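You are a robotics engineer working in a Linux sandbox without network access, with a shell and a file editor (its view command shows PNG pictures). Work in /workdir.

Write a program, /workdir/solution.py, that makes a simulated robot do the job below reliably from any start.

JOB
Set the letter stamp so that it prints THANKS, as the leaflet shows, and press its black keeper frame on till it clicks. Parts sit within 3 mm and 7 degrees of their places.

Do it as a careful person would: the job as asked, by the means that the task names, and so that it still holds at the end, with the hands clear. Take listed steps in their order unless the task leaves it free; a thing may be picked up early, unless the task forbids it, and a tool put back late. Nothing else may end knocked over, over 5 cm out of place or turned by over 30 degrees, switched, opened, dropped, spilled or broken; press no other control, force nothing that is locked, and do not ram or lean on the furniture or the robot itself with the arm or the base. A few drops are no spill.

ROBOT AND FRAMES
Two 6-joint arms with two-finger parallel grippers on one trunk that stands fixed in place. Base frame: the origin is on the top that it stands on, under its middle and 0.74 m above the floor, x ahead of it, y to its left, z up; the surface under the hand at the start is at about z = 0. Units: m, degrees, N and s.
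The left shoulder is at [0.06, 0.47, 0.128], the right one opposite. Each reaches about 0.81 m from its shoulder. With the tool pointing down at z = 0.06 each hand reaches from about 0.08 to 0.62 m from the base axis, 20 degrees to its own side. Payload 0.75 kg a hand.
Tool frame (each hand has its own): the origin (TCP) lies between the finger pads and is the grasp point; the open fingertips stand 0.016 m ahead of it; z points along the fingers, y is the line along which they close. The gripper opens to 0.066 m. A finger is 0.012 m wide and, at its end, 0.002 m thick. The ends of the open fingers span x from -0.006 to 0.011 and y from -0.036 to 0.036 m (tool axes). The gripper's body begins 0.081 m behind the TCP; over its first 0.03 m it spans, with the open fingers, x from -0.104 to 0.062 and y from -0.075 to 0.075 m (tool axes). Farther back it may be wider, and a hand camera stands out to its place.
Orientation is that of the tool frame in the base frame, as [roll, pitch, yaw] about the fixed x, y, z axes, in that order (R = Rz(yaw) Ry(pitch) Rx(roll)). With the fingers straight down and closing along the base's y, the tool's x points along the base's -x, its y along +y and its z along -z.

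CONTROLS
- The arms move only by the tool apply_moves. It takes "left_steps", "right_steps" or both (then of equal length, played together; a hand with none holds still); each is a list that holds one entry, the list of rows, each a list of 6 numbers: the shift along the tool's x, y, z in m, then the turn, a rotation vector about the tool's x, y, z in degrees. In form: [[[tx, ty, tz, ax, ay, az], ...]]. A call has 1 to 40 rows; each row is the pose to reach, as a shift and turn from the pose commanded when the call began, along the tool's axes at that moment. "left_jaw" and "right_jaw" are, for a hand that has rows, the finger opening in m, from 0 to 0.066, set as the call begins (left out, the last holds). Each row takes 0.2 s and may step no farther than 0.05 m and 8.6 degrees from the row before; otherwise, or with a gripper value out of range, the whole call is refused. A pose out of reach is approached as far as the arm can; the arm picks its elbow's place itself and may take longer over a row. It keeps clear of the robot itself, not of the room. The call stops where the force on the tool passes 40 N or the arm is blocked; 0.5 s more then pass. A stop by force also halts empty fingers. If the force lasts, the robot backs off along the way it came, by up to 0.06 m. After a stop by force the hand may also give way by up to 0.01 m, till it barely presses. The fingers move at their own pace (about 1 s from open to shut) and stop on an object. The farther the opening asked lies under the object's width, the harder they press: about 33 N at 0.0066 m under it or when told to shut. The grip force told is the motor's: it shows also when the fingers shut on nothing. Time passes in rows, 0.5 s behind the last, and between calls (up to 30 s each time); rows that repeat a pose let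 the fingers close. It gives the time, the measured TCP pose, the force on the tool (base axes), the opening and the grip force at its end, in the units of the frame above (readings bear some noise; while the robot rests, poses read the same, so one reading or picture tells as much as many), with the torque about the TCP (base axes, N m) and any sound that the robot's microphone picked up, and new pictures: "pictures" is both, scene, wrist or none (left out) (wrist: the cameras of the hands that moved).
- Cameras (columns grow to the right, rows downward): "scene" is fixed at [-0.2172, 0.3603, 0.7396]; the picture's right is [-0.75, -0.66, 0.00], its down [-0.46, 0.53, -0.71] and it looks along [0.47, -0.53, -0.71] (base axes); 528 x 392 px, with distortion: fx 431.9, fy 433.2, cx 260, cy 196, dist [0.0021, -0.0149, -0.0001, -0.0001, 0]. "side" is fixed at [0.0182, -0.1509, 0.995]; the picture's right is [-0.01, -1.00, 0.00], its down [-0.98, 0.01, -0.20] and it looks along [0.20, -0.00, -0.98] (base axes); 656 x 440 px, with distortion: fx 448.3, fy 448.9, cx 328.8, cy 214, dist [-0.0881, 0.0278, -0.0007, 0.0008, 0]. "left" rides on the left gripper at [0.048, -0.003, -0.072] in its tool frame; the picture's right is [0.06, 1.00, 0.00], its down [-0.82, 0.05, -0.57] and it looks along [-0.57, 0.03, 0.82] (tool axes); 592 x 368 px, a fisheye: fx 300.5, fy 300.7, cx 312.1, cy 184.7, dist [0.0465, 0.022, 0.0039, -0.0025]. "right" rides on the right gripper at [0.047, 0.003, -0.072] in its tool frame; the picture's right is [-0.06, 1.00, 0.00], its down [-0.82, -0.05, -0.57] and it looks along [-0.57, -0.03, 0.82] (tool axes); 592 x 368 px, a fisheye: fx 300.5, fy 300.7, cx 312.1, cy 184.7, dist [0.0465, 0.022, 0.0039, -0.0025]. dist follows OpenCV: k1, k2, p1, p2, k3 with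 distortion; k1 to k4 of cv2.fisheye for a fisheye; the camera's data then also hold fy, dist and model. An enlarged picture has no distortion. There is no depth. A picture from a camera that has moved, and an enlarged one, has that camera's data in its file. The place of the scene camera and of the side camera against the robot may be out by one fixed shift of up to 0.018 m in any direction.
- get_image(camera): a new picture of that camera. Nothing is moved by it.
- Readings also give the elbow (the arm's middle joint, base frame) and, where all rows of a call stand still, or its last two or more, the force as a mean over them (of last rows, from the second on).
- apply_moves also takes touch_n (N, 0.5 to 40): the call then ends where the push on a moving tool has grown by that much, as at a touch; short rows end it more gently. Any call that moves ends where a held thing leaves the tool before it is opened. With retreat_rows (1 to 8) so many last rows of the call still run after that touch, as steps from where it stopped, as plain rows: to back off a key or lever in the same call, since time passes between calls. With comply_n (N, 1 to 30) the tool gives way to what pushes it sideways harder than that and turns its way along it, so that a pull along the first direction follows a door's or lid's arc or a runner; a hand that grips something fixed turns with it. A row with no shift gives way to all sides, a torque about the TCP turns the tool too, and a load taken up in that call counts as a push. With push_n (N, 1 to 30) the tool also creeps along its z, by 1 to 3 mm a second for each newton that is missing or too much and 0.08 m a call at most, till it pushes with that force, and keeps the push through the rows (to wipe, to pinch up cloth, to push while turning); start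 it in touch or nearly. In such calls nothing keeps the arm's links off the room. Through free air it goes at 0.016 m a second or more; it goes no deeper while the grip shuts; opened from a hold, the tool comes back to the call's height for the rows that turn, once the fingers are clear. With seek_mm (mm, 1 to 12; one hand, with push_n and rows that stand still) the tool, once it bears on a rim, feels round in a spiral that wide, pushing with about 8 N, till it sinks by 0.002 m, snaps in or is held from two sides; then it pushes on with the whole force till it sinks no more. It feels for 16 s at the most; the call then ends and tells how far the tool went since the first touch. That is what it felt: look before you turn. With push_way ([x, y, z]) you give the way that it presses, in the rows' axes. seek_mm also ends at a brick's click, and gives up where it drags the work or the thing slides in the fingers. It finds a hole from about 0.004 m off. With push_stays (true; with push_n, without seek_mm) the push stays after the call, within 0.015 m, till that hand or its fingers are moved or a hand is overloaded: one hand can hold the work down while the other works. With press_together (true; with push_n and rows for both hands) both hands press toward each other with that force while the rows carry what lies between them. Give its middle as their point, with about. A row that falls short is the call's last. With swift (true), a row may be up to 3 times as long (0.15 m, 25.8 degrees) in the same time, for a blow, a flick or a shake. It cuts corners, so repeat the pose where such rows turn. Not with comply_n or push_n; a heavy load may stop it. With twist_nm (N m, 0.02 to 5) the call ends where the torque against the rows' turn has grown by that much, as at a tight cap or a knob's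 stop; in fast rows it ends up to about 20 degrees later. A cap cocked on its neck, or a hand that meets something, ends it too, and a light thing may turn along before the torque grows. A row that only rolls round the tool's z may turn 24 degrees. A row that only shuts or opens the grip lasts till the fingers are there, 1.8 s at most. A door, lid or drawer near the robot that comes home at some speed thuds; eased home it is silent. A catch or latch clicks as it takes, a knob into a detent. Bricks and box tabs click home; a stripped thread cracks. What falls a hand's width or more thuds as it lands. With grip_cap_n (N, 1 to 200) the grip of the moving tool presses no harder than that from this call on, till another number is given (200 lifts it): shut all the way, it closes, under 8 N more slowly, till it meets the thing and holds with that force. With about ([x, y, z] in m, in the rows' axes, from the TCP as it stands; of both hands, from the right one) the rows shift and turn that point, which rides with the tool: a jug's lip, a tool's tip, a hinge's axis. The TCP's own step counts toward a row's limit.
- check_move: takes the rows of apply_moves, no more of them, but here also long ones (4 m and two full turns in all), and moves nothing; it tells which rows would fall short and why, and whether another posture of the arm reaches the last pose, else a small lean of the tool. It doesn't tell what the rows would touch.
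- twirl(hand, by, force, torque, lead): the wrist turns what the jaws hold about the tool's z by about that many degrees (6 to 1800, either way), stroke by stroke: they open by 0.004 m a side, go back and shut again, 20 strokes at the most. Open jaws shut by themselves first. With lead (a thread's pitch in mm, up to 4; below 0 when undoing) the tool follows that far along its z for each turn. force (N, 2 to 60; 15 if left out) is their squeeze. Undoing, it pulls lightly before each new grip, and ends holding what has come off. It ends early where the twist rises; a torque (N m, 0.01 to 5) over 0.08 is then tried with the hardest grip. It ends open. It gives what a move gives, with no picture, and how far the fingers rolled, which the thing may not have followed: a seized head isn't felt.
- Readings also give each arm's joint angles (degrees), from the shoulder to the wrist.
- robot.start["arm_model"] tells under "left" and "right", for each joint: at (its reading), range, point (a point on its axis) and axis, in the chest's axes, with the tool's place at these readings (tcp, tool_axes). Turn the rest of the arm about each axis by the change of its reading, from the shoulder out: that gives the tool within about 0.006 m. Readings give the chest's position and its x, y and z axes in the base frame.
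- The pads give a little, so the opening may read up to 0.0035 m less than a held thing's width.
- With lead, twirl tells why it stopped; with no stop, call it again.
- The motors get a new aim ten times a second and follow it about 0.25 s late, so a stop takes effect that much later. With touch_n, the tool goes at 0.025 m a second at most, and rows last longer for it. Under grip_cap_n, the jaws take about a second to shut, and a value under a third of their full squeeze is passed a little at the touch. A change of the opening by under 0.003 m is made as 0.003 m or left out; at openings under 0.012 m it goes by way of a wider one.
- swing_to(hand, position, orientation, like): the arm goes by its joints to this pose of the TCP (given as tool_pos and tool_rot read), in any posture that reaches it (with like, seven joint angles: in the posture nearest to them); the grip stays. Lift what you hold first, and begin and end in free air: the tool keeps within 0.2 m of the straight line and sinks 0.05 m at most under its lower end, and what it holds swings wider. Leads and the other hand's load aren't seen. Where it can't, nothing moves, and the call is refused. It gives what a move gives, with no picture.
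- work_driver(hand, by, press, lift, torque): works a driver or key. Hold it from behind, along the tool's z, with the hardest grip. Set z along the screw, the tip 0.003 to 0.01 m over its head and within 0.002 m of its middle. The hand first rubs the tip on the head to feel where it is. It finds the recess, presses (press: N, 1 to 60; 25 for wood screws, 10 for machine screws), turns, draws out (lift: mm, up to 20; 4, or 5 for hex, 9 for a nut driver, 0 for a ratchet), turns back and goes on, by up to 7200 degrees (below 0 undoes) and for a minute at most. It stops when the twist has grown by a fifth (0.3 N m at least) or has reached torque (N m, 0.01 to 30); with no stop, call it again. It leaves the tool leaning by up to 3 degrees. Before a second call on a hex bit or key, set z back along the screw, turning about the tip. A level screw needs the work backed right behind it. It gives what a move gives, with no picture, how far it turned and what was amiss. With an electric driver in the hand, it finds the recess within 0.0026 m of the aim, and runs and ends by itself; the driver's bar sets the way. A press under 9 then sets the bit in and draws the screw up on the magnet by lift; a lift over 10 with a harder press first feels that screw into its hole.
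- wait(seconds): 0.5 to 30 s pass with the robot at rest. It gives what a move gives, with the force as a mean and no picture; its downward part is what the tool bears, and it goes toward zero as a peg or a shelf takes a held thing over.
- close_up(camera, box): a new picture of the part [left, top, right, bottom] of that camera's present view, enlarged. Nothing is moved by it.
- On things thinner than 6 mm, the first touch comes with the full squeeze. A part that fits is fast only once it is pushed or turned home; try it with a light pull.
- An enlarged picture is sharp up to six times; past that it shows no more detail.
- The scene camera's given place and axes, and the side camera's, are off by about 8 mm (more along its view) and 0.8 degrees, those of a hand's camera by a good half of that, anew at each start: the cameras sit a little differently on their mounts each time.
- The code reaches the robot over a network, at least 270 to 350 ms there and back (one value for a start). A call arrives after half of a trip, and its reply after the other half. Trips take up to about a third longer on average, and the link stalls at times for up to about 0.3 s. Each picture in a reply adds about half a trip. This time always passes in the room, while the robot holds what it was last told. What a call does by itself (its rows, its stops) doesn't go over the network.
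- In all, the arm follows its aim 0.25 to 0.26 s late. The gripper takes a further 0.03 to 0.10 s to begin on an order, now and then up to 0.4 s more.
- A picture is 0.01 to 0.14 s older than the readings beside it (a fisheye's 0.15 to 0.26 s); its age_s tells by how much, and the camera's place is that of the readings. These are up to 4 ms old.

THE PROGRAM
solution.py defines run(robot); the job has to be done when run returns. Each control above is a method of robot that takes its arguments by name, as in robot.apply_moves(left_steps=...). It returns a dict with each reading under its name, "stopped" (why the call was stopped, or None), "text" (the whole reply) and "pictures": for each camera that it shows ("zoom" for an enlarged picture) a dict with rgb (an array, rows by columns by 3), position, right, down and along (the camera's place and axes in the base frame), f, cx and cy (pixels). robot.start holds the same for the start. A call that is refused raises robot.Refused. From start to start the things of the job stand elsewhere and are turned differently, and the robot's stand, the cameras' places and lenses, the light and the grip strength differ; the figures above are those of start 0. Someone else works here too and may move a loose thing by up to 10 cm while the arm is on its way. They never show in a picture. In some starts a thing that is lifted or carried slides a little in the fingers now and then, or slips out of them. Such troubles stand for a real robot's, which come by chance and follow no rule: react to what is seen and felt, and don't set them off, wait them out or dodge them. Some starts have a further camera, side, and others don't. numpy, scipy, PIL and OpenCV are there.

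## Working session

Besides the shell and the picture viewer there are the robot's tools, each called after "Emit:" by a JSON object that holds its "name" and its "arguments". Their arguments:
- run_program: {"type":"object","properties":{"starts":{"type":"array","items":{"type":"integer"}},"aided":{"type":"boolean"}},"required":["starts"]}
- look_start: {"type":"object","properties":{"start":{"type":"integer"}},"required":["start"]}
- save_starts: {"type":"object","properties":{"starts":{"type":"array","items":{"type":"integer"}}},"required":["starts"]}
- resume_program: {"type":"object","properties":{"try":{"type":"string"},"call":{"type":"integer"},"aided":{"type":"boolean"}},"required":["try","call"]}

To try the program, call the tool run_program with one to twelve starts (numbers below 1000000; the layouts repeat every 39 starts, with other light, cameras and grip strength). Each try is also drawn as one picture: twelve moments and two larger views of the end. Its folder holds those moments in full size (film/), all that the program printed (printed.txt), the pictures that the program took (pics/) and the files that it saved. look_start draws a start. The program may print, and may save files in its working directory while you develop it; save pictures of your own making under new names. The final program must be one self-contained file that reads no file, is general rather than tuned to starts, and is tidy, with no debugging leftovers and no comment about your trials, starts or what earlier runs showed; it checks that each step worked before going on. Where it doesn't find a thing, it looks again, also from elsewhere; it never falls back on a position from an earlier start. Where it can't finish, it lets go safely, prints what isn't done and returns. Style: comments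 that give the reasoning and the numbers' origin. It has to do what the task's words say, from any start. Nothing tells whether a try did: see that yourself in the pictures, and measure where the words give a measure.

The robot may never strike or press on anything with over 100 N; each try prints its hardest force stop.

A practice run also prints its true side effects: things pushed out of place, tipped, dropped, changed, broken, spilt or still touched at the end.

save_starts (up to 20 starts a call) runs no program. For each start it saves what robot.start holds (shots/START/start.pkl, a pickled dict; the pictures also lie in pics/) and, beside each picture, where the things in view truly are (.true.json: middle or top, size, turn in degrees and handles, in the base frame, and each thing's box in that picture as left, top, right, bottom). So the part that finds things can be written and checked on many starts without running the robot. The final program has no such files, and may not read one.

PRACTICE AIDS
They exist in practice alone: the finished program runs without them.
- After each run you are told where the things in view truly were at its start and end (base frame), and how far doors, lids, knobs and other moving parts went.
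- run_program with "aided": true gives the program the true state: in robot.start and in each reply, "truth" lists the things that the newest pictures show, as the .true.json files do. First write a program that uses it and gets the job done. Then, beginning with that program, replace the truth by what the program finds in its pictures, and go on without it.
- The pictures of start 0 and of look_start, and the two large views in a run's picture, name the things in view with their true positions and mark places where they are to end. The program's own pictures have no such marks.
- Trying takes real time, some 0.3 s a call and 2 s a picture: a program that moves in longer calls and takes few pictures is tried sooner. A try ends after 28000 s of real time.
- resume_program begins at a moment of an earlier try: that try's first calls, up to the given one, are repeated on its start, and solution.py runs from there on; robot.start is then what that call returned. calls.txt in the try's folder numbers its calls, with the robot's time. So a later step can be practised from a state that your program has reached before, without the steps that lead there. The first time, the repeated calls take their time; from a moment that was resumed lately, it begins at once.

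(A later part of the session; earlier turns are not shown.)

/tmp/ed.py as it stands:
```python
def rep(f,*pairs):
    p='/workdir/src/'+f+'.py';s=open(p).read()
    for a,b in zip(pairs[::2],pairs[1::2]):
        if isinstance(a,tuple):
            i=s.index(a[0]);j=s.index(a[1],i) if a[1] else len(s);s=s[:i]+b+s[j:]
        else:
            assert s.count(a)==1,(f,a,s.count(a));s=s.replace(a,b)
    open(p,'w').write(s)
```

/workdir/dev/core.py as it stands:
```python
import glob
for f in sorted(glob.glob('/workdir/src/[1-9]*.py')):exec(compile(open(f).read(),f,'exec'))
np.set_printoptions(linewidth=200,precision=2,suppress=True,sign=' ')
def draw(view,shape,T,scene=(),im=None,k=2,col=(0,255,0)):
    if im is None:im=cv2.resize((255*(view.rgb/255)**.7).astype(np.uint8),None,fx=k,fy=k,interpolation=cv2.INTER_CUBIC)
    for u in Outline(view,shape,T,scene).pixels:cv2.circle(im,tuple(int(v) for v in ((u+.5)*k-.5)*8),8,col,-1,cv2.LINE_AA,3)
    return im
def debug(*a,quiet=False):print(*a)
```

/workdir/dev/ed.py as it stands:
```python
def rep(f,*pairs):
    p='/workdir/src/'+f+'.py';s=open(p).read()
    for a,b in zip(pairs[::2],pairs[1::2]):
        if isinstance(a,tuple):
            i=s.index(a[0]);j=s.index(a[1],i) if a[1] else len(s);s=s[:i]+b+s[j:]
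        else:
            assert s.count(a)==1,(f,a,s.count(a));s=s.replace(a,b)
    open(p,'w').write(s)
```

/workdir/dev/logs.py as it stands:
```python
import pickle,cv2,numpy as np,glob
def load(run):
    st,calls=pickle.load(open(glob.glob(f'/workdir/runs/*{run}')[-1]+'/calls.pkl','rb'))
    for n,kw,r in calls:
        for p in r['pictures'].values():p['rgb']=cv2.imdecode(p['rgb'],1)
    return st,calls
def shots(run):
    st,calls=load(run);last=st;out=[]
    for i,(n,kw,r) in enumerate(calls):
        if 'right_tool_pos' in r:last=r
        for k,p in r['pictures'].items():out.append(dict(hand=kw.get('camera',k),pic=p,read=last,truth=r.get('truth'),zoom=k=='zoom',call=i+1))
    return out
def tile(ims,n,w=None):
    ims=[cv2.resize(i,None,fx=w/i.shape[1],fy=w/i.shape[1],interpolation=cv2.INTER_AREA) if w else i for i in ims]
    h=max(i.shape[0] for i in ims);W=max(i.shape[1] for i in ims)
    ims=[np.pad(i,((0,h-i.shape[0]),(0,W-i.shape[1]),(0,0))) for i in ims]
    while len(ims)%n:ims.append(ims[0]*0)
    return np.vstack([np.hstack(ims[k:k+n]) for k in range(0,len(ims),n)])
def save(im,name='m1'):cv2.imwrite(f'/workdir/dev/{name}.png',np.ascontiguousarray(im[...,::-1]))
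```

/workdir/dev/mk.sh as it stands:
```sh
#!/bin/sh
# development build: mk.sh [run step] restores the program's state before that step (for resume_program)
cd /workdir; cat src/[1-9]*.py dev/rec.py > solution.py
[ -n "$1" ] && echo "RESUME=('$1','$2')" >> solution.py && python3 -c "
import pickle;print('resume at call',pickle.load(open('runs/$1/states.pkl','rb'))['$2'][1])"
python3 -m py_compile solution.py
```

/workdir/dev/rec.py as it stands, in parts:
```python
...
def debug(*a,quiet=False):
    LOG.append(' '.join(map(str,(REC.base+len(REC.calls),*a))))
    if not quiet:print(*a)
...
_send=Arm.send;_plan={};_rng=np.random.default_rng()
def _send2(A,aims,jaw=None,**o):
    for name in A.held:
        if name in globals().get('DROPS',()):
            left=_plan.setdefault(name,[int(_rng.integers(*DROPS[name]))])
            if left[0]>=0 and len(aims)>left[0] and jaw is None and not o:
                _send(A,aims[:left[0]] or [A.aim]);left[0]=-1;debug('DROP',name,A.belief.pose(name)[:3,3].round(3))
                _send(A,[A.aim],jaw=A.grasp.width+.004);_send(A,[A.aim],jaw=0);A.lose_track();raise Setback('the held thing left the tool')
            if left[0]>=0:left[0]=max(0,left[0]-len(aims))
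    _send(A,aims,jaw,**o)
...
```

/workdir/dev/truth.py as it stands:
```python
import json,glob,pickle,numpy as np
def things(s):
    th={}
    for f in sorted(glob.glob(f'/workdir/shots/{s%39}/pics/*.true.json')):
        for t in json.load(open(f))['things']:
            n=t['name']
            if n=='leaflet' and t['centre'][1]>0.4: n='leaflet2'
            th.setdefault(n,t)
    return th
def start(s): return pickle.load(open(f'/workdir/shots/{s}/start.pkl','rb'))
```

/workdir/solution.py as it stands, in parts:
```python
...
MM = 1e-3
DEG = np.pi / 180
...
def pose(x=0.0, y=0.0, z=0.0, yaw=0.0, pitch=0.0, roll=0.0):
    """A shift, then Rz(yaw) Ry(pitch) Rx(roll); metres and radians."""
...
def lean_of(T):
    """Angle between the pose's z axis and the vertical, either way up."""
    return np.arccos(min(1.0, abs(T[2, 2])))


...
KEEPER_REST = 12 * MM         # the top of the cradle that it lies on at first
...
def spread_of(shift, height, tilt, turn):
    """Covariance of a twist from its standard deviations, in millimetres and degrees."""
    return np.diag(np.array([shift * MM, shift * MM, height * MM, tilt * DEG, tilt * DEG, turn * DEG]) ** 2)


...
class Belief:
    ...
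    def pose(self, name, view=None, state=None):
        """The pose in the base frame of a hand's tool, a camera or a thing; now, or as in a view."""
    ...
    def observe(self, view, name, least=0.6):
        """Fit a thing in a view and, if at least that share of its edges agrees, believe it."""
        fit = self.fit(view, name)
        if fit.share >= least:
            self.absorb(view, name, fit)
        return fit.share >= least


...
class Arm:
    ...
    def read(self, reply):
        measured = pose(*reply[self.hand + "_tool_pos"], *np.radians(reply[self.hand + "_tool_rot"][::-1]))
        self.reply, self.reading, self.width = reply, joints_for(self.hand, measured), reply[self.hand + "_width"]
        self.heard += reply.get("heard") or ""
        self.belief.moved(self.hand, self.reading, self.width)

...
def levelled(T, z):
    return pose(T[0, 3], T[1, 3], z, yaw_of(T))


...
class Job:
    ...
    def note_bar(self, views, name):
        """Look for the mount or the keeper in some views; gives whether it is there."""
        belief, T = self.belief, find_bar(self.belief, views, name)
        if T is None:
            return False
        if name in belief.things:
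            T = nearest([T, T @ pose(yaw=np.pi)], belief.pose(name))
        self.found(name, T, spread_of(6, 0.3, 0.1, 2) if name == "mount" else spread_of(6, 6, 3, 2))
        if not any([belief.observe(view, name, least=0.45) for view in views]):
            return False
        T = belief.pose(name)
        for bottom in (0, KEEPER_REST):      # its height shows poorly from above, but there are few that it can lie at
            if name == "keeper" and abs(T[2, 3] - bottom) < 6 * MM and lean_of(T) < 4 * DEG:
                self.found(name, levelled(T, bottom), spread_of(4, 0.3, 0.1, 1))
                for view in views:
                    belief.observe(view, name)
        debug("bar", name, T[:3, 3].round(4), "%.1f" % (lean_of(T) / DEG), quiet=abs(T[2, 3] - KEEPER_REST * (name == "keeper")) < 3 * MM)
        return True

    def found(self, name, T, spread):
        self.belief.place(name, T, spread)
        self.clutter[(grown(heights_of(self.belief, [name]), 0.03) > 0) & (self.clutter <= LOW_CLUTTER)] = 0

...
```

Emit:
{"name": "resume_program", "arguments": {"try": "021_start145", "call": 175}}

```text
start 145: the program ran to its end; ended at 654 s after 85 calls; force stops 0; side effects: none; picture: runs/023_start145/film.png
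truly, at the start (base frame, m): maple stamp mount middle [0.221, -0.036, 0.016], turned 49.0 degrees; red letter block middle [0.321, 0.063, 0.015], turned -65.0 degrees; orange letter block middle [0.43, -0.138, 0.015], turned -139.0 degrees; yellow letter block middle [0.346, 0.113, 0.015], turned 169.0 degrees; green letter block middle [0.347, -0.203, 0.015], turned -153.0 degrees; blue letter block middle [0.417, 0.045, 0.015], turned -7.0 degrees; purple letter block middle [0.171, -0.162, 0.015], turned -79.0 degrees; black keeper frame middle [0.36, -0.06, 0.015], turned -90.0 degrees; treats chalkboard middle [0.375, 0.37, 0.072], turned -90.0 degrees; terrazzo sign foot middle [0.28, 0.54, 0.016], turned -90.0 degrees; white ball finial middle [0.245, 0.38, 0.011], turned -90.0 degrees; leaflet middle [0.594, 0.63, 0.133], turned -90.0 degrees; grooved post middle [0.317, 0.725, 0.08], turned 0.0 degrees; white ball finial middle [0.245, 0.322, 0.011], turned -90.0 degrees; grooved post middle [0.253, 0.725, 0.08], turned 0.0 degrees; teal letter block middle [0.303, -0.2, 0.015], turned -90.0 degrees
truly, at the end (base frame, m): maple stamp mount middle [0.221, -0.036, 0.016], turned 48.0 degrees; red letter block middle [0.184, -0.078, 0.031], turned -132.0 degrees; orange letter block middle [0.199, -0.061, 0.031], turned 48.0 degrees; yellow letter block middle [0.213, -0.045, 0.031], turned -132.0 degrees; green letter block middle [0.228, -0.028, 0.031], turned -132.0 degrees; blue letter block middle [0.243, -0.012, 0.031], turned -132.0 degrees; purple letter block middle [0.257, 0.004, 0.031], turned 48.0 degrees; black keeper frame middle [0.221, -0.036, 0.028], turned -132.0 degrees; treats chalkboard middle [0.375, 0.37, 0.072], turned -90.0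 degrees; white ball finial middle [0.245, 0.38, 0.011], turned -90.0 degrees; white ball finial middle [0.245, 0.322, 0.011], turned -90.0 degrees; terrazzo sign foot middle [0.28, 0.54, 0.016], turned -90.0 degrees; teal letter block middle [0.303, -0.2, 0.015], turned -90.0 degrees; pink letter block middle [0.303, 0.14, 0.015], turned -90.0 degrees; grooved post middle [0.317, 0.725, 0.08], turned 0.0 degrees; grooved post middle [0.253, 0.725, 0.08], turned 0.0 degrees
182 DROP keeper [ 0.272 -0.019  0.084]
184 keeper: the held thing left the tool
189 bar keeper [ 0.2778 -0.021   0.0227] 7.7
189 keeper right 2.6 
191 keeper: keeper is not where it was
193 bar keeper [ 0.2777 -0.023   0.0284] 12.6
195 keeper: keeper is not where it was
197 bar keeper [ 0.2779 -0.0223  0.0268] 10.7
199 keeper: keeper is not where it was
201 bar keeper [ 0.277  -0.022   0.0267] 12.8
209 slide [ 0.4  0.   0.1 -2.  -2.3  0.1]
235 nudged [-0.8 -0.8 10.6 -0.2  0.6 -0.1]
238 slide [ 0.  -0.   0.2 -0.  -2.5 -0.1]
255 # apply_moves {'heard': 'snap'}
256 pressed right 0.004 25 [-1.8, -5.5, 21.5]
258 The stamp is set and its keeper has clicked.
```

```bash
cd /workdir && cat runs/023_start145/log.txt | cut -c1-150; cat dev/pics.py; python3 dev/pics.py 023_start145 183 212
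```

```text
175 keeper right 0.0 
182 DROP keeper [ 0.272 -0.019  0.084]
189 bar keeper [ 0.2778 -0.021   0.0227] 7.7
189 keeper right 2.6 
193 bar keeper [ 0.2777 -0.023   0.0284] 12.6
193 keeper right 0.9 
197 bar keeper [ 0.2779 -0.0223  0.0268] 10.7
197 keeper right 1.7 
201 bar keeper [ 0.277  -0.022   0.0267] 12.8
201 keeper right 1.7 
209 hold 0.83 1
209 slide [ 0.4  0.   0.1 -2.  -2.3  0.1]
215 hold 0.76 0
215 wide 0.77 0
215 slide [-0.1 -0.  -0.1 -0.3 -0.1 -0. ]
215 miss 2.3 [-2.2 -0.3 22.  -0.5 -0.3  0.1]
221 hold 0.76 0
221 wide 0.77 0
221 slide [ 0.   0.   0.1  0.2  0.  -0. ]
221 miss 0.8 [-0.8 -0.2 20.2  0.3  0.2 -0. ]
227 hold 0.86 0
227 slide [-0.  -0.   0.1 -0.1  0.  -0. ]
227 miss 1.3 [ 0.2 -1.2 21.4 -0.1  0.  -0. ]
233 hold 0.78 0
233 wide 0.77 0
233 slide [ 0.   0.  -0.2  0.  -0.  -0. ]
233 miss 1.4 [-1.3 -0.5 20.  -0.   0.2  0. ]
234 entered [-0.2 -0.3 17.9 -0.  -0.  -0. ]
235 nudged [-0.8 -0.8 10.6 -0.2  0.6 -0.1]
238 hold 0.84 13
238 slide [ 0.  -0.   0.2 -0.  -2.5 -0.1]
238 seen [-1.3 -1.  10.4 -0.3 -1.9 -0.2]
239 down [ 0.3 -0.5  4.8 -0.1 -2.5 -0.4]
243 after True [ 0.5  0.7  1.4 -0.2  0.2  0. ]
251 press 5 [-1.6, -2.3, 7.2] -5.2
252 press 9 [-2.4, -5.9, 9.6] -5.3
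253 press 13 [-0.5, -1.8, 14.6] -5.4
254 press 17 [-2.9, -6.7, 16.7] -5.3
255 press 21 [-0.3, -1.0, 22.7] -5.4
255 # apply_moves {'heard': 'snap'}
256 pressed right 0.004 25 [-1.8, -5.5, 21.5]
"""pics.py run first last [n]: the plain pictures between two calls"""
from logs import *
import sys
a=sys.argv;S=[s for s in shots(a[1]) if int(a[2])<=s['call']<=int(a[3]) and (not s['zoom'] or a[5:])]
n=int(a[4]) if a[4:] else 3
save(tile([cv2.putText((255*(s['pic']['rgb']/255)**.75).astype(np.uint8),'%d %s'%(s['call'],s['hand']),(4,22),0,.8,(255,255,0),2) for s in S[:n*n]],n,1380//n))Traceback (most recent call last):
  File "/workdir/dev/pics.py", line 6, in <module>
    save(tile([cv2.putText((255*(s['pic']['rgb']/255)**.75).astype(np.uint8),'%d %s'%(s['call'],s['hand']),(4,22),0,.8,(255,255,0),2) for s in S[:n*n]],n,1380//n))
         ~~~~^^^^^^^^^^^^^^^^^^^^^^^^^^^^^^^^^^^^^^^^^^^^^^^^^^^^^^^^^^^^^^^^^^^^^^^^^^^^^^^^^^^^^^^^^^^^^^^^^^^^^^^^^^^^^^^^^^^^^^^^^^^^^^^^^^^^^^^^^^^^^^^^^^^^^
  File "/workdir/dev/logs.py", line 15, in tile
    h=max(i.shape[0] for i in ims);W=max(i.shape[1] for i in ims)
ValueError: max() iterable argument is empty
```

View /workdir/dev/m1.png

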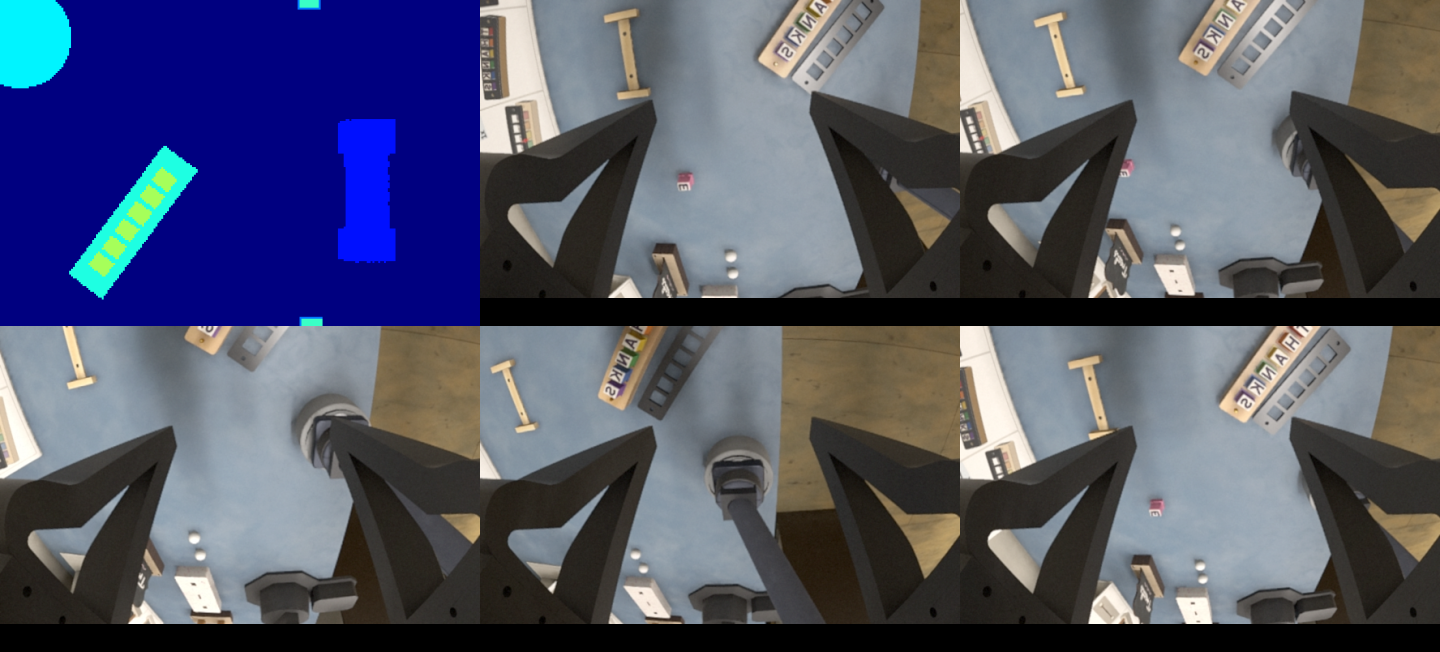

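```bash
cd /workdir && python3 dev/pics.py 023_start145 8 37
```

```text
(no output)
```

View /workdir/dev/m1.png

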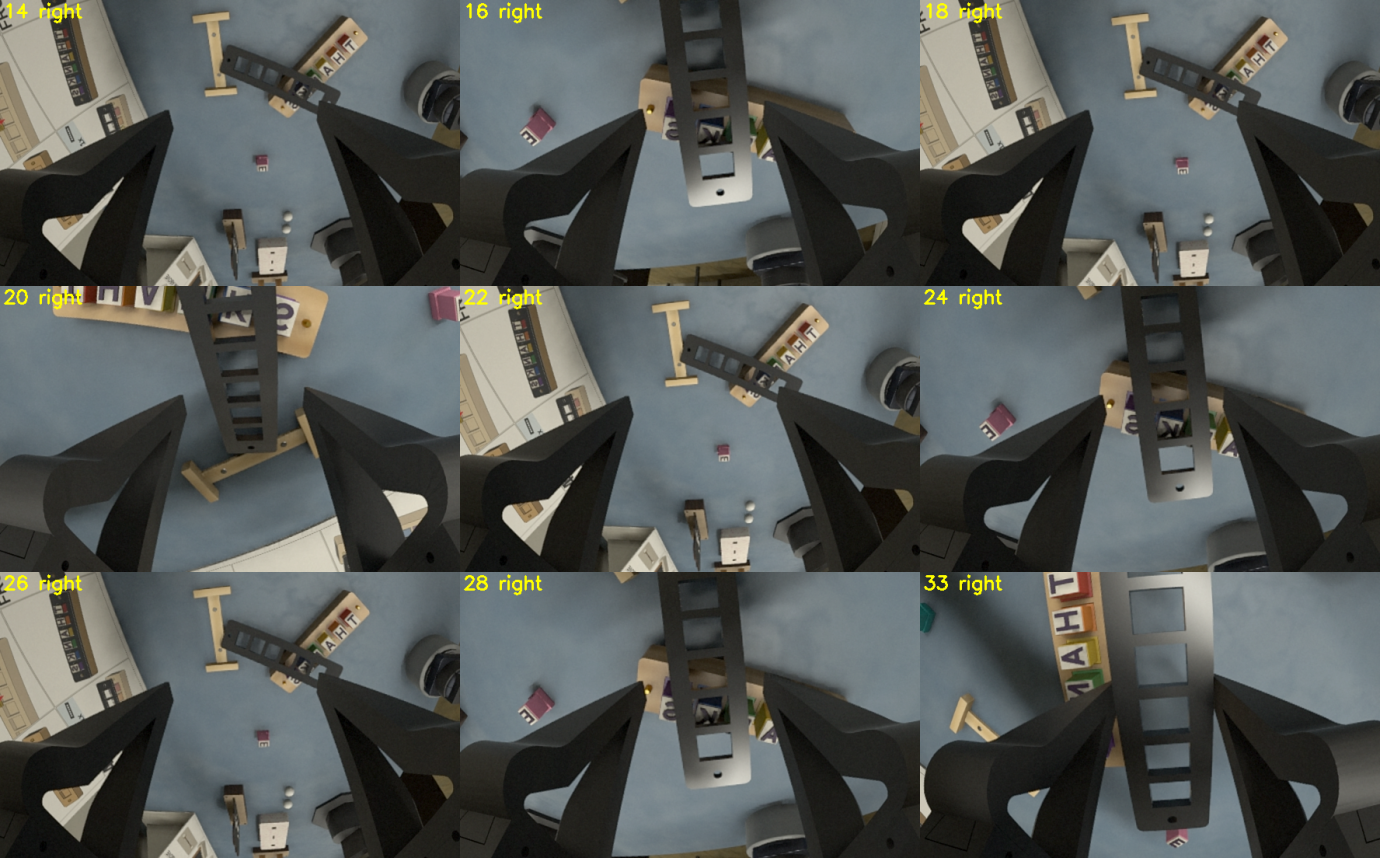

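```bash
cd /workdir && tail -22 runs/021_start144/log.txt | cut -c1-150; cat runs/021_start144/printed.txt | tail; cat dev/replay.py dev/logs.py dev/fits.py; grep -h slide runs/0{16,17,18,19,20,21}_*/printed.txt | head -50
```

```text
114 after True [ 0.2  0.   0.3 -0.1 -0.3 -0.1]
114 K right 0.3 
123 hold 0.93 2
123 slide [-0.4 -0.1 -2.3  0.2  1.  -0.2]
127 hold 0.92 2
127 slide [ 0.2 -0.2 -0.  -0.3 -0.5 -0. ]
127 miss 0.8 [ 0.7  0.3 11.8 -0.4 -0.5  0.2]
128 entered [-0.2 -0.3  5.  -0.5 -0.3  0. ]
129 down [-0.  -0.1  0.5 -0.4 -0.3  0.1]
133 after True [ 0.2 -0.7  0.2 -1.8 -0.2  0.2]
133 S right 0.0 
141 hold 0.99 0
141 slide [ 0.4  0.3 -0.1  0.2 -1.3  0.1]
146 hold 0.97 1
146 slide [ 0.  -0.  -0.3 -0.   0.5 -0.2]
146 miss 0.3 [ 0.2  0.2 11.2 -0.1  0.5 -0.2]
147 entered [ 0.2  0.   4.8 -0.3  0.9 -0.2]
148 down [ 0.4  0.1  0.8 -0.3  0.8 -0.2]
152 after True [-0.1  0.5  0.2  0.4  0.6 -0.3]
152 keeper right 0.0 
160 # apply_moves {'stopped in row 34 (right hand)': 'the held thing left the tool; the commanded pose is now the measured one'}
166 bar keeper [ 6.920e-02 -1.618e-01 -1.000e-04] 1.3
123 slide [-0.4 -0.1 -2.3  0.2  1.  -0.2]
160 # apply_moves {'stopped in row 34 (right hand)': 'the held thing left the tool; the commanded pose is now the measured one'}
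161 keeper: stopped in row 34 (right hand): the held thing left the tool; the commanded pose is now the measured one
166 bar keeper [ 6.920e-02 -1.618e-01 -1.000e-04] 1.3
178 Stopped, as there is no way to bring keeper to its place. Not done: keeper, click.
from sv import *
import core,copy
class End(BaseException):pass
class Fake:
    class Refused(Exception):pass
    def __init__(s,run,stop=10**9):s.start,s.calls=load(run);s.i=0;s.stop=min(stop,len(s.calls))
    def __getattr__(s,n):
        def f(**kw):
            if s.i>=s.stop:raise End
            m,k,r=s.calls[s.i];s.i+=1
            if m!=n or ('pictures' in kw)!=('pictures' in k):print('diverged at',s.i,m,n);raise End
            return r
        return f
CUR=[None,None]
def restore(run,step,F):
    J=Job(F);F.i,_,(b,arms,rest)=pickle.load(open(glob.glob(f'/workdir/runs/*{run}')[-1]+'/states.pkl','rb'))[step]
    J.belief.__dict__.update(b);J.__dict__.update(rest)
    for h in arms:J.arms[h].__dict__.update(arms[h]);J.arms[h].grasp=J.arms[h].grasp and Grasp(*J.arms[h].grasp)
    return J
def play(run,step=None,stop=10**9,one=False):
    F=Fake(run,stop);J=restore(run,step,F) if step else Job(F);CUR[:]=J,F
    try:J.do(J.to_do[0]) if one else J.work()
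    except End:pass
    except Exception as e:
        import traceback;print('EXC',traceback.format_exc()[-400:])
    return J,F
U=np.array([MM,MM,MM,DEG,DEG,DEG])

def state_of(J):
    arms={h:{k:({a:b for a,b in v.items() if a!='pictures'} if k=='reply' else tuple(v) if k=='grasp' and v else v) for k,v in A.__dict__.items() if k not in('robot','belief')} for h,A in J.arms.items()}
    return copy.deepcopy((J.belief.__dict__,arms,{k:v for k,v in J.__dict__.items() if k not in('robot','belief','arms')}))
def restate(run):
    S={};do=Job.do
    def do2(J,step):S.setdefault(step,(CUR[1].i,CUR[1].i,state_of(J)));do(J,step)
    Job.do=do2;play(run);Job.do=do
    pickle.dump(S,open(glob.glob(f'/workdir/runs/*{run}')[-1]+'/states.pkl','wb'));return {k:v[0] for k,v in S.items()}
import pickle,cv2,numpy as np,glob
def load(run):
    st,calls=pickle.load(open(glob.glob(f'/workdir/runs/*{run}')[-1]+'/calls.pkl','rb'))
    for n,kw,r in calls:
        for p in r['pictures'].values():p['rgb']=cv2.imdecode(p['rgb'],1)
    return st,calls
def shots(run):
    st,calls=load(run);last=st;out=[]
    for i,(n,kw,r) in enumerate(calls):
        if 'right_tool_pos' in r:last=r
        for k,p in r['pictures'].items():out.append(dict(hand=kw.get('camera',k),pic=p,read=last,truth=r.get('truth'),zoom=k=='zoom',call=i+1))
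    return out
def tile(ims,n,w=None):
    ims=[cv2.resize(i,None,fx=w/i.shape[1],fy=w/i.shape[1],interpolation=cv2.INTER_AREA) if w else i for i in ims]
    h=max(i.shape[0] for i in ims);W=max(i.shape[1] for i in ims)
    ims=[np.pad(i,((0,h-i.shape[0]),(0,W-i.shape[1]),(0,0))) for i in ims]
    while len(ims)%n:ims.append(ims[0]*0)
    return np.vstack([np.hstack(ims[k:k+n]) for k in range(0,len(ims),n)])
def save(im,name='m1'):cv2.imwrite(f'/workdir/dev/{name}.png',np.ascontiguousarray(im[...,::-1]))
"""fits.py run step stop name [first]: draw the fits of a thing"""
from replay import *
import core,sys
def fits(run,step,stop,names,first=0,quiet=True):
    out=[];f0=Belief.fit
    if quiet:core.debug=lambda *a,**k:None
    def fit(B,view,name,slack=0):
        f=f0(B,view,name,slack)
        if name in names and CUR[1].i>=first:out.append((CUR[1].i,name,view,f,B.seen_from(view,name),B.shape(name,view),B.scene(view,name),copy.deepcopy(B)))
        return f
    Belief.fit=fit;play(run,step,stop);Belief.fit=f0
    return out
def show(o,k=1.5):
    i,name,view,f,E,shape,scene,B=o
    im=draw(view,shape,E,scene,k=k,col=(255,0,0))
    if f.share:draw(view,shape,f.pose,scene,im,k=k)
    t='%d %s '%(i,name)+('share %.2f sur %.0f'%(f.share,f.surprise))
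    return cv2.putText(im,t,(4,18),0,.6,(255,255,0),2)
if __name__=='__main__':
    a=sys.argv;O=fits(a[1],a[2] if a[2]!='-' else None,int(a[3]),a[4].split(','),int(a[5]) if a[5:] else 0)
    for o in O:print(o[0],o[1],'%.2f %.0f'%(o[3].share,o[3].surprise),o[3].share and (to_twist(inverse(o[4])@o[3].pose)/U).round(1))
    save(tile([show(o) for o in O[:4]],2,760))
210 slide [ 0.   0.  -3.5  0.1 -0.6  0. ]
210 slide [ 0.1  0.  -3.8  0.1 -0.3 -0. ]
358 slide [-0.   0.   0.1  0.9 -0.  -0. ]
152 slide [-3.4 -0.3  3.8 -2.  -1.9 -1.5]
164 slide [ 1.8  0.7 -1.6  1.8 -0.3  1.9]
66 slide [-0.9  0.1  0.3  0.1  2.7 -0.4]
82 slide [-0.7  0.   0.2  0.   1.9 -0.3]
176 slide [ 0.1  0.   0.5  0.2 -3.8 -0.1]
193 slide [ 0.  -0.  -4.2  0.1 -0.1  0. ]
38 slide [ 0.5 -0.2 -3.8  0.1 -0.6  0. ]
161 slide [ 0.3 -0.1 -5.3  0.7 -0.1 -0.3]
168 slide [ 0.1  0.1  0.2  2.  -0.9 -0.6]
219 slide [ 1.1  0.1 -2.  -0.1  0.7 -0.1]
78 slide [-0.3  0.2 -3.2  0.9 -1.1  0.1]
83 slide [ 0.2 -0.1  1.5 -0.8  1.8  0. ]
133 slide [-0.3  0.2 -2.2  0.1 -0.5 -0. ]
38 slide [ 0.8 -0.1  1.9  0.1  1.3 -0.1]
192 slide [-0.2 -0.   0.3 -0.   6.5  0.1]
39 slide [ 0.2 -0.2 -2.  -0.  -0.1 -0. ]
175 slide [ 0.3 -0.1 -5.3 -0.3  0.5 -0.1]
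66 slide [-0.   0.4  1.   0.3 -2.1  0.2]
88 slide [-0.7  0.  -2.   0.3 -0.7 -0.2]
96 slide [-0.8  0.2 -2.8 -0.2  0.7  0.1]
212 slide [ 0.  -0.  -5.4 -0.2  0.2  0. ]
115 slide [-0.2  0.3 -2.2  0.5  0.5 -0. ]
123 slide [-0.4 -0.1 -2.3  0.2  1.  -0.2]
60 slide [ 0.2  0.1 -2.7 -0.2  0.2 -0.2]
105 slide [ 2.   0.1  0.2 -0.4 -0.7  1.3]
180 slide [-0.5  0.2  0.3  0.3  2.3  0.1]
213 slide [-0.1 -0.  -5.2  0.2  0.8  0.1]
108 slide [-0.8  0.  -1.8  0.5 -0.   0. ]
146 slide [ 2.6 -0.3 -0.9 -1.2 -4.4  0.9]
135 slide [ 0.2 -0.1 -2.6 -0.  -1.2 -0. ]
```

```bash
cd /workdir && ls -d runs/0{12,13,14,15,16,17,18,19,20,21}_* | wc -l; grep -E "moved|not where|did not|slid in|Stopped|sit right|came down|closed to|no clear|can't" runs/0{15,16,17,18,19,20,21}_*/printed.txt | sed 's/runs.//; s/.printed.txt//' | cut -c1-120
```

```text
49
015_start1:75 H: H did not go in
015_start1:98 H: H did not go in
015_start1:107 H: mount is not where it was
016_start39:217 keeper: mount is not where it was
016_start39:235 keeper: mount is not where it was
016_start39:256 keeper: mount is not where it was
016_start39:272 keeper: mount is not where it was
016_start39:289 keeper: mount is not where it was
016_start39:307 keeper: mount is not where it was
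016_start39:323 keeper: mount is not where it was
016_start39:337 keeper: mount is not where it was
016_start39:355 keeper: mount is not where it was
016_start39:377 keeper: mount is not where it was
016_start39:397 keeper: mount is not where it was
016_start39:419 keeper: mount is not where it was
016_start39:441 keeper: mount is not where it was
016_start39:441 Stopped, as keeper went wrong too often. Not done: keeper, click.
016_start41:73 A: the fingers closed to 0 mm on A
016_start41:75 A: A is not where it was
016_start41:77 moved A [0.439 0.146]
016_start41:210 keeper: keeper has slid in the fingers
016_start41:220 keeper: mount is not where it was
016_start47:184 keeper: mount is not where it was
016_start47:199 keeper: mount is not where it was
016_start47:210 keeper: keeper has slid in the fingers
016_start47:218 keeper: mount is not where it was
016_start47:231 keeper: mount is not where it was
016_start47:251 keeper: mount is not where it was
016_start47:272 keeper: keeper did not go in
016_start51:196 K: K is not where it was
016_start51:199 moved K [ 0.214 -0.044]
016_start51:258 keeper: mount is not where it was
016_start51:268 keeper: mount is not where it was
016_start51:278 keeper: mount is not where it was
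016_start51:288 keeper: mount is not where it was
016_start51:303 keeper: mount is not where it was
016_start51:315 keeper: mount is not where it was
016_start51:325 keeper: mount is not where it was
016_start51:335 keeper: mount is not where it was
016_start51:347 keeper: mount is not where it was
016_start51:358 keeper: mount is not where it was
016_start51:368 keeper: mount is not where it was
016_start56:228 S: S is not where it was
016_start56:258 S: row 1 steps farther than a row can; nothing moved
016_start56:258 S: row 1 steps farther than a row can; nothing moved
016_start56:258 S: row 1 steps farther than a row can; nothing moved
016_start56:258 S: row 1 steps farther than a row can; nothing moved
016_start56:258 S: row 1 steps farther than a row can; nothing moved
016_start56:258 S: row 1 steps farther than a row can; nothing moved
016_start56:258 S: row 1 steps farther than a row can; nothing moved
016_start56:258 S: row 1 steps farther than a row can; nothing moved
016_start56:258 S: row 1 steps farther than a row can; nothing moved
016_start56:258 S: row 1 steps farther than a row can; nothing moved
016_start56:258 S: row 1 steps farther than a row can; nothing moved
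016_start56:258 S: row 1 steps farther than a row can; nothing moved
016_start56:258 Stopped, as S went wrong too often. Not done: S, keeper, click.
017_start57:138 K: K did not go in
017_start57:201 keeper: keeper did not go in
017_start57:214 keeper: keeper is not where it was
017_start63:204 keeper: keeper did not go in
017_start63:223 keeper: keeper does not sit right
017_start65:27 Stopped, as there is no way to bring T to its place. Not done: T, H, A, N, K, S, keeper, click.
017_start74:160 K: K did not go in
017_start74:218 S: S did not go in
017_start75:73 H: H did not go in
017_start75:162 K: K did not go in
017_start78:77 H: the fingers closed to 0 mm on H
017_start78:80 H: H is not where it was
017_start78:82 moved H [ 0.418 -0.383] 0.89
017_start78:226 keeper: keeper did not go in
017_start95:31 Stopped, as there is no way to bring T to its place. Not done: T, H, A, N, K, S, keeper, click.
018_start0:left hand would fall short: row 2 (row 2: the arm would meet the robot's body; short by 0.012 m and 0.0 degre
018_start0:left hand would fall short: row 2 (row 2: joint 6 at its end (1 is at the shoulder); short by 0.025 m and 1.0
018_start0:left hand would fall short: row 1, 2 (row 1: joint 6 at its end (1 is at the shoulder); short by 0.01 m and 1
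019_start123:27 moved Y [ 0.309 -0.198] 0.95
019_start124:27 moved Y [ 0.297 -0.221] 0.88
019_start124:27 moved Y [ 0.31  -0.194] 0.94
019_start124:59 H: the fingers closed to 0 mm on H
019_start124:61 H: H is not where it was
019_start124:64 moved H [ 0.472 -0.062] 0.85
019_start126:29 T: T is not where it was
019_start126:31 moved T [ 0.402 -0.414] 0.95
019_start126:181 keeper: keeper did not go in
019_start65:52 moved H [ 0.209 -0.066] 0.89
019_start65:52 H: H has been moved
020_start127:178 keeper: keeper does not sit right
020_start127:214 keeper: keeper did not go in
020_start128:118 K: the fingers closed to 0 mm on K
020_start128:120 K: K is not where it was
020_start128:122 moved K [0.174 0.174] 0.85
020_start130:31 T: T is not where it was
020_start130:34 moved T [0.418 0.265] 0.92
020_start130:34 Stopped, as there is no way to bring T to its place. Not done: T, H, A, N, K, S, keeper, click.
020_start132:192 keeper: keeper has slid in the fingers
020_start133:184 keeper: keeper did not go in
020_start136:183 keeper: keeper did not go in
020_start136:209 keeper: keeper did not go in
020_start138:133 K: mount is not where it was
020_start139:27 moved Y [ 0.307 -0.318] 0.95
021_start144:178 Stopped, as there is no way to bring keeper to its place. Not done: keeper, click.
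021_start145:125 K: K is not where it was
021_start145:130 moved K [0.38  0.108] 0.80
021_start149:36 T: the fingers closed to 0 mm on T
021_start149:38 T: T is not where it was
021_start149:40 moved T [0.187 0.119] 0.95
021_start154:146 S: S has slid in the fingers
```

```bash
cd /workdir && python3 - <<'E'
p='dev/rec.py';s=open(p).read()
s=s.replace("_send(A,aims[:left[0]] or [A.aim]);left[0]=-1;","k=left[0];_send(A,aims[:k] or [A.aim]);left[0]=-1;")
s=s.replace("_send(A,[A.aim],jaw=A.grasp.width+.004)","_send(A,aims[k:k+3],jaw=A.grasp.width+.006)")
open(p,'w').write(s)
import sys;sys.path.insert(0,'dev')
from ed import rep
rep('70_job',('        self.found(name, T, spread_of(6, 0.3, 0.1, 2) if name','        debug("bar"'),'''        self.found(name, T, spread_of(6, 0.3, 0.1, 2) if name == "mount" else spread_of(6, 6, 3, 2))
        if not any([belief.observe(view, name, least=0.45) for view in views]):
            return False
        T = belief.pose(name)
        for bottom in (0, KEEPER_REST):      # its height shows poorly from above, but there are few that it can lie at
            if name == "keeper" and abs(T[2, 3] - bottom) < 6 * MM and lean_of(T) < 4 * DEG:
                self.found(name, levelled(T, bottom), spread_of(4, 0.3, 0.1, 1))
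                for view in views:
                    belief.observe(view, name)
''')
E
sh dev/mk.sh && echo "DROPS=dict.fromkeys('THANKS',(8,45))" >> solution.py
```

```text
(no output)
```

Emit:
{"name": "run_program", "arguments": {"starts": [145,146,151,154]}}

```text
start 145: the program ran to its end; ended at 217 s after 92 calls; force stops 0; side effects: none; picture: runs/024_start145/film.png
truly, at the start (base frame, m): maple stamp mount middle [0.221, -0.036, 0.016], turned 49.0 degrees; red letter block middle [0.321, 0.063, 0.015], turned -65.0 degrees; orange letter block middle [0.43, -0.138, 0.015], turned -139.0 degrees; yellow letter block middle [0.346, 0.113, 0.015], turned 169.0 degrees; green letter block middle [0.347, -0.203, 0.015], turned -153.0 degrees; blue letter block middle [0.417, 0.045, 0.015], turned -7.0 degrees; purple letter block middle [0.171, -0.162, 0.015], turned -79.0 degrees; black keeper frame middle [0.36, -0.06, 0.015], turned -90.0 degrees; treats chalkboard middle [0.375, 0.37, 0.072], turned -90.0 degrees; terrazzo sign foot middle [0.28, 0.54, 0.016], turned -90.0 degrees; white ball finial middle [0.245, 0.38, 0.011], turned -90.0 degrees; leaflet middle [0.594, 0.63, 0.133], turned -90.0 degrees; grooved post middle [0.317, 0.725, 0.08], turned 0.0 degrees; white ball finial middle [0.245, 0.322, 0.011], turned -90.0 degrees; grooved post middle [0.253, 0.725, 0.08], turned 0.0 degrees; teal letter block middle [0.303, -0.2, 0.015], turned -90.0 degrees
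truly, at the end (base frame, m): maple stamp mount middle [0.221, -0.036, 0.016], turned 49.0 degrees; red letter block middle [0.194, -0.069, 0.034], turned -75.0 degrees; orange letter block middle [0.43, -0.138, 0.015], turned -139.0 degrees; yellow letter block middle [0.346, 0.113, 0.015], turned 169.0 degrees; green letter block middle [0.347, -0.203, 0.015], turned -153.0 degrees; blue letter block middle [0.417, 0.045, 0.015], turned -7.0 degrees; purple letter block middle [0.171, -0.162, 0.015], turned -79.0 degrees; black keeper frame middle [0.36, -0.06, 0.015], turned -90.0 degrees; treats chalkboard middle [0.375, 0.37, 0.072], turned -90.0 degrees; white ball finial middle [0.245, 0.38, 0.011], turned -90.0 degrees; white ball finial middle [0.245, 0.322, 0.011], turned -90.0 degrees; terrazzo sign foot middle [0.28, 0.54, 0.016], turned -90.0 degrees; teal letter block middle [0.303, -0.2, 0.015], turned -90.0 degrees; pink letter block middle [0.303, 0.14, 0.015], turned -90.0 degrees; grooved post middle [0.317, 0.725, 0.08], turned 0.0 degrees; grooved post middle [0.253, 0.725, 0.08], turned 0.0 degrees
38 DROP T [ 0.184 -0.076  0.063]
40 T: the held thing left the tool
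90 Stopped, as T can't be found. Not done: T, H, A, N, K, S, keeper, click.

start 146: the program ran to its end; ended at 333 s after 142 calls; force stops 0; side effects: none; picture: runs/024_start146/film.png
truly, at the start (base frame, m): maple stamp mount middle [0.168, -0.256, 0.016], turned -24.0 degrees; red letter block middle [0.224, 0.013, 0.015], turned -174.0 degrees; orange letter block middle [0.38, -0.19, 0.015], turned -8.0 degrees; yellow letter block middle [0.3, -0.072, 0.015], turned -171.0 degrees; green letter block middle [0.475, -0.037, 0.015], turned 83.0 degrees; blue letter block middle [0.165, -0.043, 0.015], turned 101.0 degrees; purple letter block middle [0.23, -0.057, 0.015], turned -168.0 degrees; black keeper frame middle [0.36, -0.06, 0.015], turned -90.0 degrees; treats chalkboard middle [0.375, 0.37, 0.072], turned -90.0 degrees; terrazzo sign foot middle [0.28, 0.54, 0.016], turned -90.0 degrees; white ball finial middle [0.245, 0.38, 0.011], turned -90.0 degrees; leaflet middle [0.594, 0.63, 0.133], turned -90.0 degrees; teal letter block middle [0.303, -0.2, 0.015], turned -90.0 degrees; grooved post middle [0.317, 0.725, 0.08], turned 0.0 degrees; white ball finial middle [0.245, 0.322, 0.011], turned -90.0 degrees; grooved post middle [0.253, 0.725, 0.08], turned 0.0 degrees
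truly, at the end (base frame, m): maple stamp mount middle [0.167, -0.258, 0.016], turned -25.0 degrees; red letter block middle [0.217, -0.281, 0.031], turned -25.0 degrees; orange letter block middle [0.195, -0.277, 0.034], turned -25.0 degrees; yellow letter block middle [0.3, -0.072, 0.015], turned -171.0 degrees; green letter block middle [0.475, -0.037, 0.015], turned 83.0 degrees; blue letter block middle [0.165, -0.043, 0.015], turned 101.0 degrees; purple letter block middle [0.23, -0.057, 0.015], turned -168.0 degrees; black keeper frame middle [0.36, -0.06, 0.015], turned -90.0 degrees; treats chalkboard middle [0.375, 0.37, 0.072], turned -90.0 degrees; white ball finial middle [0.245, 0.38, 0.011], turned -90.0 degrees; white ball finial middle [0.245, 0.322, 0.011], turned -90.0 degrees; terrazzo sign foot middle [0.28, 0.54, 0.016], turned -90.0 degrees; teal letter block middle [0.303, -0.2, 0.015], turned -90.0 degrees; pink letter block middle [0.303, 0.14, 0.015], turned -90.0 degrees; grooved post middle [0.317, 0.725, 0.08], turned 0.0 degrees; grooved post middle [0.253, 0.725, 0.08], turned 0.0 degrees
34 DROP T [ 0.233 -0.242  0.064]
36 T: the held thing left the tool
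41 T right 4.3 [ 0.15 -0.16]
88 DROP H [ 0.2   -0.267  0.042]
90 H: the held thing left the tool
140 Stopped, as H can't be found. Not done: H, A, N, K, S, keeper, click.

start 151: the program ran to its end; ended at 166 s after 68 calls; force stops 0; side effects: none; picture: runs/024_start151/film.png
truly, at the start (base frame, m): maple stamp mount middle [0.103, -0.108, 0.016], turned -99.0 degrees; red letter block middle [0.226, -0.129, 0.015], turned 131.0 degrees; orange letter block middle [0.233, -0.063, 0.015], turned 158.0 degrees; yellow letter block middle [0.287, 0.025, 0.015], turned 137.0 degrees; green letter block middle [0.269, -0.359, 0.015], turned 88.0 degrees; blue letter block middle [0.107, -0.322, 0.015], turned -159.0 degrees; purple letter block middle [0.308, 0.084, 0.015], turned -156.0 degrees; black keeper frame middle [0.31, -0.11, 0.015], turned -90.0 degrees; treats chalkboard middle [0.325, 0.32, 0.072], turned -90.0 degrees; leaflet middle [0.544, 0.58, 0.133], turned -90.0 degrees; terrazzo sign foot middle [0.23, 0.49, 0.016], turned -90.0 degrees; grooved post middle [0.267, 0.675, 0.08], turned 0.0 degrees; grooved post middle [0.203, 0.675, 0.08], turned 0.0 degrees; teal letter block middle [0.253, -0.25, 0.015], turned -90.0 degrees; white ball finial middle [0.195, 0.33, 0.011], turned -90.0 degrees; white ball finial middle [0.195, 0.272, 0.011], turned -90.0 degrees
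truly, at the end (base frame, m): maple stamp mount middle [0.103, -0.108, 0.016], turned -99.0 degrees; red letter block middle [0.2, -0.241, 0.008], turned 137.0 degrees; orange letter block middle [0.233, -0.063, 0.015], turned 158.0 degrees; yellow letter block middle [0.287, 0.025, 0.015], turned 137.0 degrees; green letter block middle [0.269, -0.359, 0.015], turned 88.0 degrees; blue letter block middle [0.107, -0.322, 0.015], turned -159.0 degrees; purple letter block middle [0.308, 0.084, 0.015], turned -156.0 degrees; black keeper frame middle [0.31, -0.11, 0.015], turned -90.0 degrees; treats chalkboard middle [0.325, 0.32, 0.072], turned -90.0 degrees; white ball finial middle [0.195, 0.33, 0.011], turned -90.0 degrees; terrazzo sign foot middle [0.23, 0.49, 0.016], turned -90.0 degrees; teal letter block middle [0.253, -0.25, 0.015], turned -90.0 degrees; white ball finial middle [0.195, 0.272, 0.011], turned -90.0 degrees; grooved post middle [0.267, 0.675, 0.08], turned 0.0 degrees; grooved post middle [0.203, 0.675, 0.08], turned 0.0 degrees; leaflet middle [0.544, 0.58, 0.133], turned -90.0 degrees
35 DROP T [ 0.146 -0.145  0.061]
37 T: the held thing left the tool
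44 moved T [ 0.421 -0.191] 0.73
66 Stopped, as there is no way to bring T to its place. Not done: T, H, A, N, K, S, keeper, click.

start 154: the program ran to its end; ended at 225 s after 93 calls; force stops 0; side effects: none; picture: runs/024_start154/film.png
truly, at the start (base frame, m): maple stamp mount middle [0.192, 0.032, 0.016], turned -162.0 degrees; red letter block middle [0.333, 0.261, 0.015], turned 68.0 degrees; orange letter block middle [0.351, -0.182, 0.015], turned 107.0 degrees; yellow letter block middle [0.278, -0.094, 0.015], turned 130.0 degrees; green letter block middle [0.391, -0.244, 0.015], turned -115.0 degrees; blue letter block middle [0.249, -0.31, 0.015], turned -77.0 degrees; purple letter block middle [0.238, -0.221, 0.015], turned 78.0 degrees; black keeper frame middle [0.36, -0.06, 0.015], turned -90.0 degrees; treats chalkboard middle [0.375, 0.37, 0.072], turned -90.0 degrees; terrazzo sign foot middle [0.28, 0.54, 0.016], turned -90.0 degrees; white ball finial middle [0.245, 0.38, 0.011], turned -90.0 degrees; leaflet middle [0.594, 0.63, 0.133], turned -90.0 degrees; teal letter block middle [0.303, -0.2, 0.015], turned -90.0 degrees; grooved post middle [0.317, 0.725, 0.08], turned 0.0 degrees; white ball finial middle [0.245, 0.322, 0.011], turned -90.0 degrees; grooved post middle [0.253, 0.725, 0.08], turned 0.0 degrees
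truly, at the end (base frame, m): maple stamp mount middle [0.192, 0.032, 0.016], turned -162.0 degrees; red letter block middle [0.249, 0.054, 0.034], turned -4.0 degrees; orange letter block middle [0.351, -0.182, 0.015], turned 107.0 degrees; yellow letter block middle [0.278, -0.094, 0.015], turned 130.0 degrees; green letter block middle [0.391, -0.244, 0.015], turned -115.0 degrees; blue letter block middle [0.249, -0.31, 0.015], turned -77.0 degrees; purple letter block middle [0.238, -0.221, 0.015], turned 78.0 degrees; black keeper frame middle [0.36, -0.06, 0.015], turned -90.0 degrees; treats chalkboard middle [0.375, 0.37, 0.072], turned -90.0 degrees; white ball finial middle [0.245, 0.38, 0.011], turned -90.0 degrees; white ball finial middle [0.245, 0.322, 0.011], turned -90.0 degrees; terrazzo sign foot middle [0.28, 0.54, 0.016], turned -90.0 degrees; teal letter block middle [0.303, -0.2, 0.015], turned -90.0 degrees; pink letter block middle [0.303, 0.14, 0.015], turned -90.0 degrees; grooved post middle [0.317, 0.725, 0.08], turned 0.0 degrees; grooved post middle [0.253, 0.725, 0.08], turned 0.0 degrees
27 T left 2.9 
39 DROP T [0.241 0.046 0.05 ]
41 T: the held thing left the tool
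91 Stopped, as T can't be found. Not done: T, H, A, N, K, S, keeper, click.
```

```bash
cd /workdir && cat dev/sv.py dev/core.py | head -60; cat > dev/t.py <<'E'
from replay import *
ims=[]
for run,a,b,name in (('024_start145',40,60,'T'),('024_start146',90,110,'H'),('024_start151',37,60,'T'),('024_start154',41,60,'T')):
    S=[s for s in shots(run) if a<s['call']<=b and not s['zoom']]
    ims+=[cv2.putText(s['pic']['rgb'].copy(),'%d %s'%(s['call'],s['hand']),(4,22),0,.8,(255,255,0),2) for s in S[:2]]
save(tile(ims,2,640))
E
python3 dev/t.py
```

```text
from core import *
from logs import *
import truth,time,sys
COL=dict(T='red',H='orange',A='yellow',N='green',K='blue',S='purple',E='pink',Y='teal')
def true_of(r):
    th=truth.things(r);o={L:th.get(c+' letter block') for L,c in COL.items()};o['mount']=th.get('maple stamp mount');o['keeper']=th.get('black keeper frame')
    k=o['keeper']['centre'];o['E']=o['E'] or dict(centre=[k[0]-.057,k[1]+.2],turn=-90);o['Y']=o['Y'] or dict(centre=[k[0]-.057,k[1]-.14],turn=-90)
    return {k:np.r_[t['centre'][:2],[t[a] for a in t if 'turn' in a or 'yaw' in a][0]] for k,t in o.items() if t}
def rd(r,h):return joints_for(h,pose(*r[h+'_tool_pos'],*(np.array(r[h+'_tool_rot'])[::-1]*DEG))),r[h+'_width']
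def views(run,B):
    for s in shots(run):
        for h in HANDS:B.moved(h,*rd(s['read'],h))
        yield View(s['hand'],s['pic'],*rd(s['read'],s['hand']))
FP=[]
if __name__=='__main__':
  for r in (2,5,35,37):
    B=Belief();tr=true_of(r);ims=[];print('start',r)
    for i,v in zip(range(7),views(f'011_start{r}',B)):
        t=time.time();ok=B.observe(v,v.hand);F=find_letters(B,v);line=[]
        for sc,L,T in F:
            e=norm(T[:2,3]-tr[L][:2])*1e3;s=''
            if e>90 and sc>.62:
                u=v.project(apply(inverse(B.pose(v.hand+' camera',v))@T,[0,0,.029]));FP.append(cv2.putText(cv2.resize(cv2.getRectSubPix(v.rgb.astype(np.uint8),(60,60),tuple(u)),(150,150)),'%s %.2f'%(L,sc),(2,12),0,.45,(255,255,0)))
            if sc>.76 and e<90:
                if L not in B.things:B.place(L,T,spread_of(30,.1,.1,10))
                if L in SAME_UPSIDE_DOWN and T[:3,0]@B.pose(L)[:3,0]<0:T=T@pose(yaw=np.pi)
                f=B.bearing(v,L,T);s='/%.0f'%(f.surprise) if f else '/none'
                if f and f.share>.6 and f.surprise<40:B.absorb(v,L,f)
            if sc>.72:line.append('%s %.2f (%.0f)%s'%(L,sc,e,s))
        print(' ',v.hand[0],ok,'%.1fs'%(time.time()-t),' '.join(line[:8]))
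        im=v.rgb.astype(np.uint8);im[hand_cover(B,v)>0,1]+=60;ims.append(im)
    for h in HANDS:print(h,B.joint_errors(h)/DEG,np.sqrt(np.diag(B.spread))[B.slots[h]]/DEG)
    print(' '.join('%s %s'%(L,((B.pose(L)[:2,3]-tr[L][:2])*1e3).round().astype(int)) for L in B.things))
  save(np.vstack([tile([ims[1],ims[4]],2),tile(FP[:24],8,148)]))
import glob
for f in sorted(glob.glob('/workdir/src/[1-9]*.py')):exec(compile(open(f).read(),f,'exec'))
np.set_printoptions(linewidth=200,precision=2,suppress=True,sign=' ')
def draw(view,shape,T,scene=(),im=None,k=2,col=(0,255,0)):
    if im is None:im=cv2.resize((255*(view.rgb/255)**.7).astype(np.uint8),None,fx=k,fy=k,interpolation=cv2.INTER_CUBIC)
    for u in Outline(view,shape,T,scene).pixels:cv2.circle(im,tuple(int(v) for v in ((u+.5)*k-.5)*8),8,col,-1,cv2.LINE_AA,3)
    return im
def debug(*a,quiet=False):print(*a)
```

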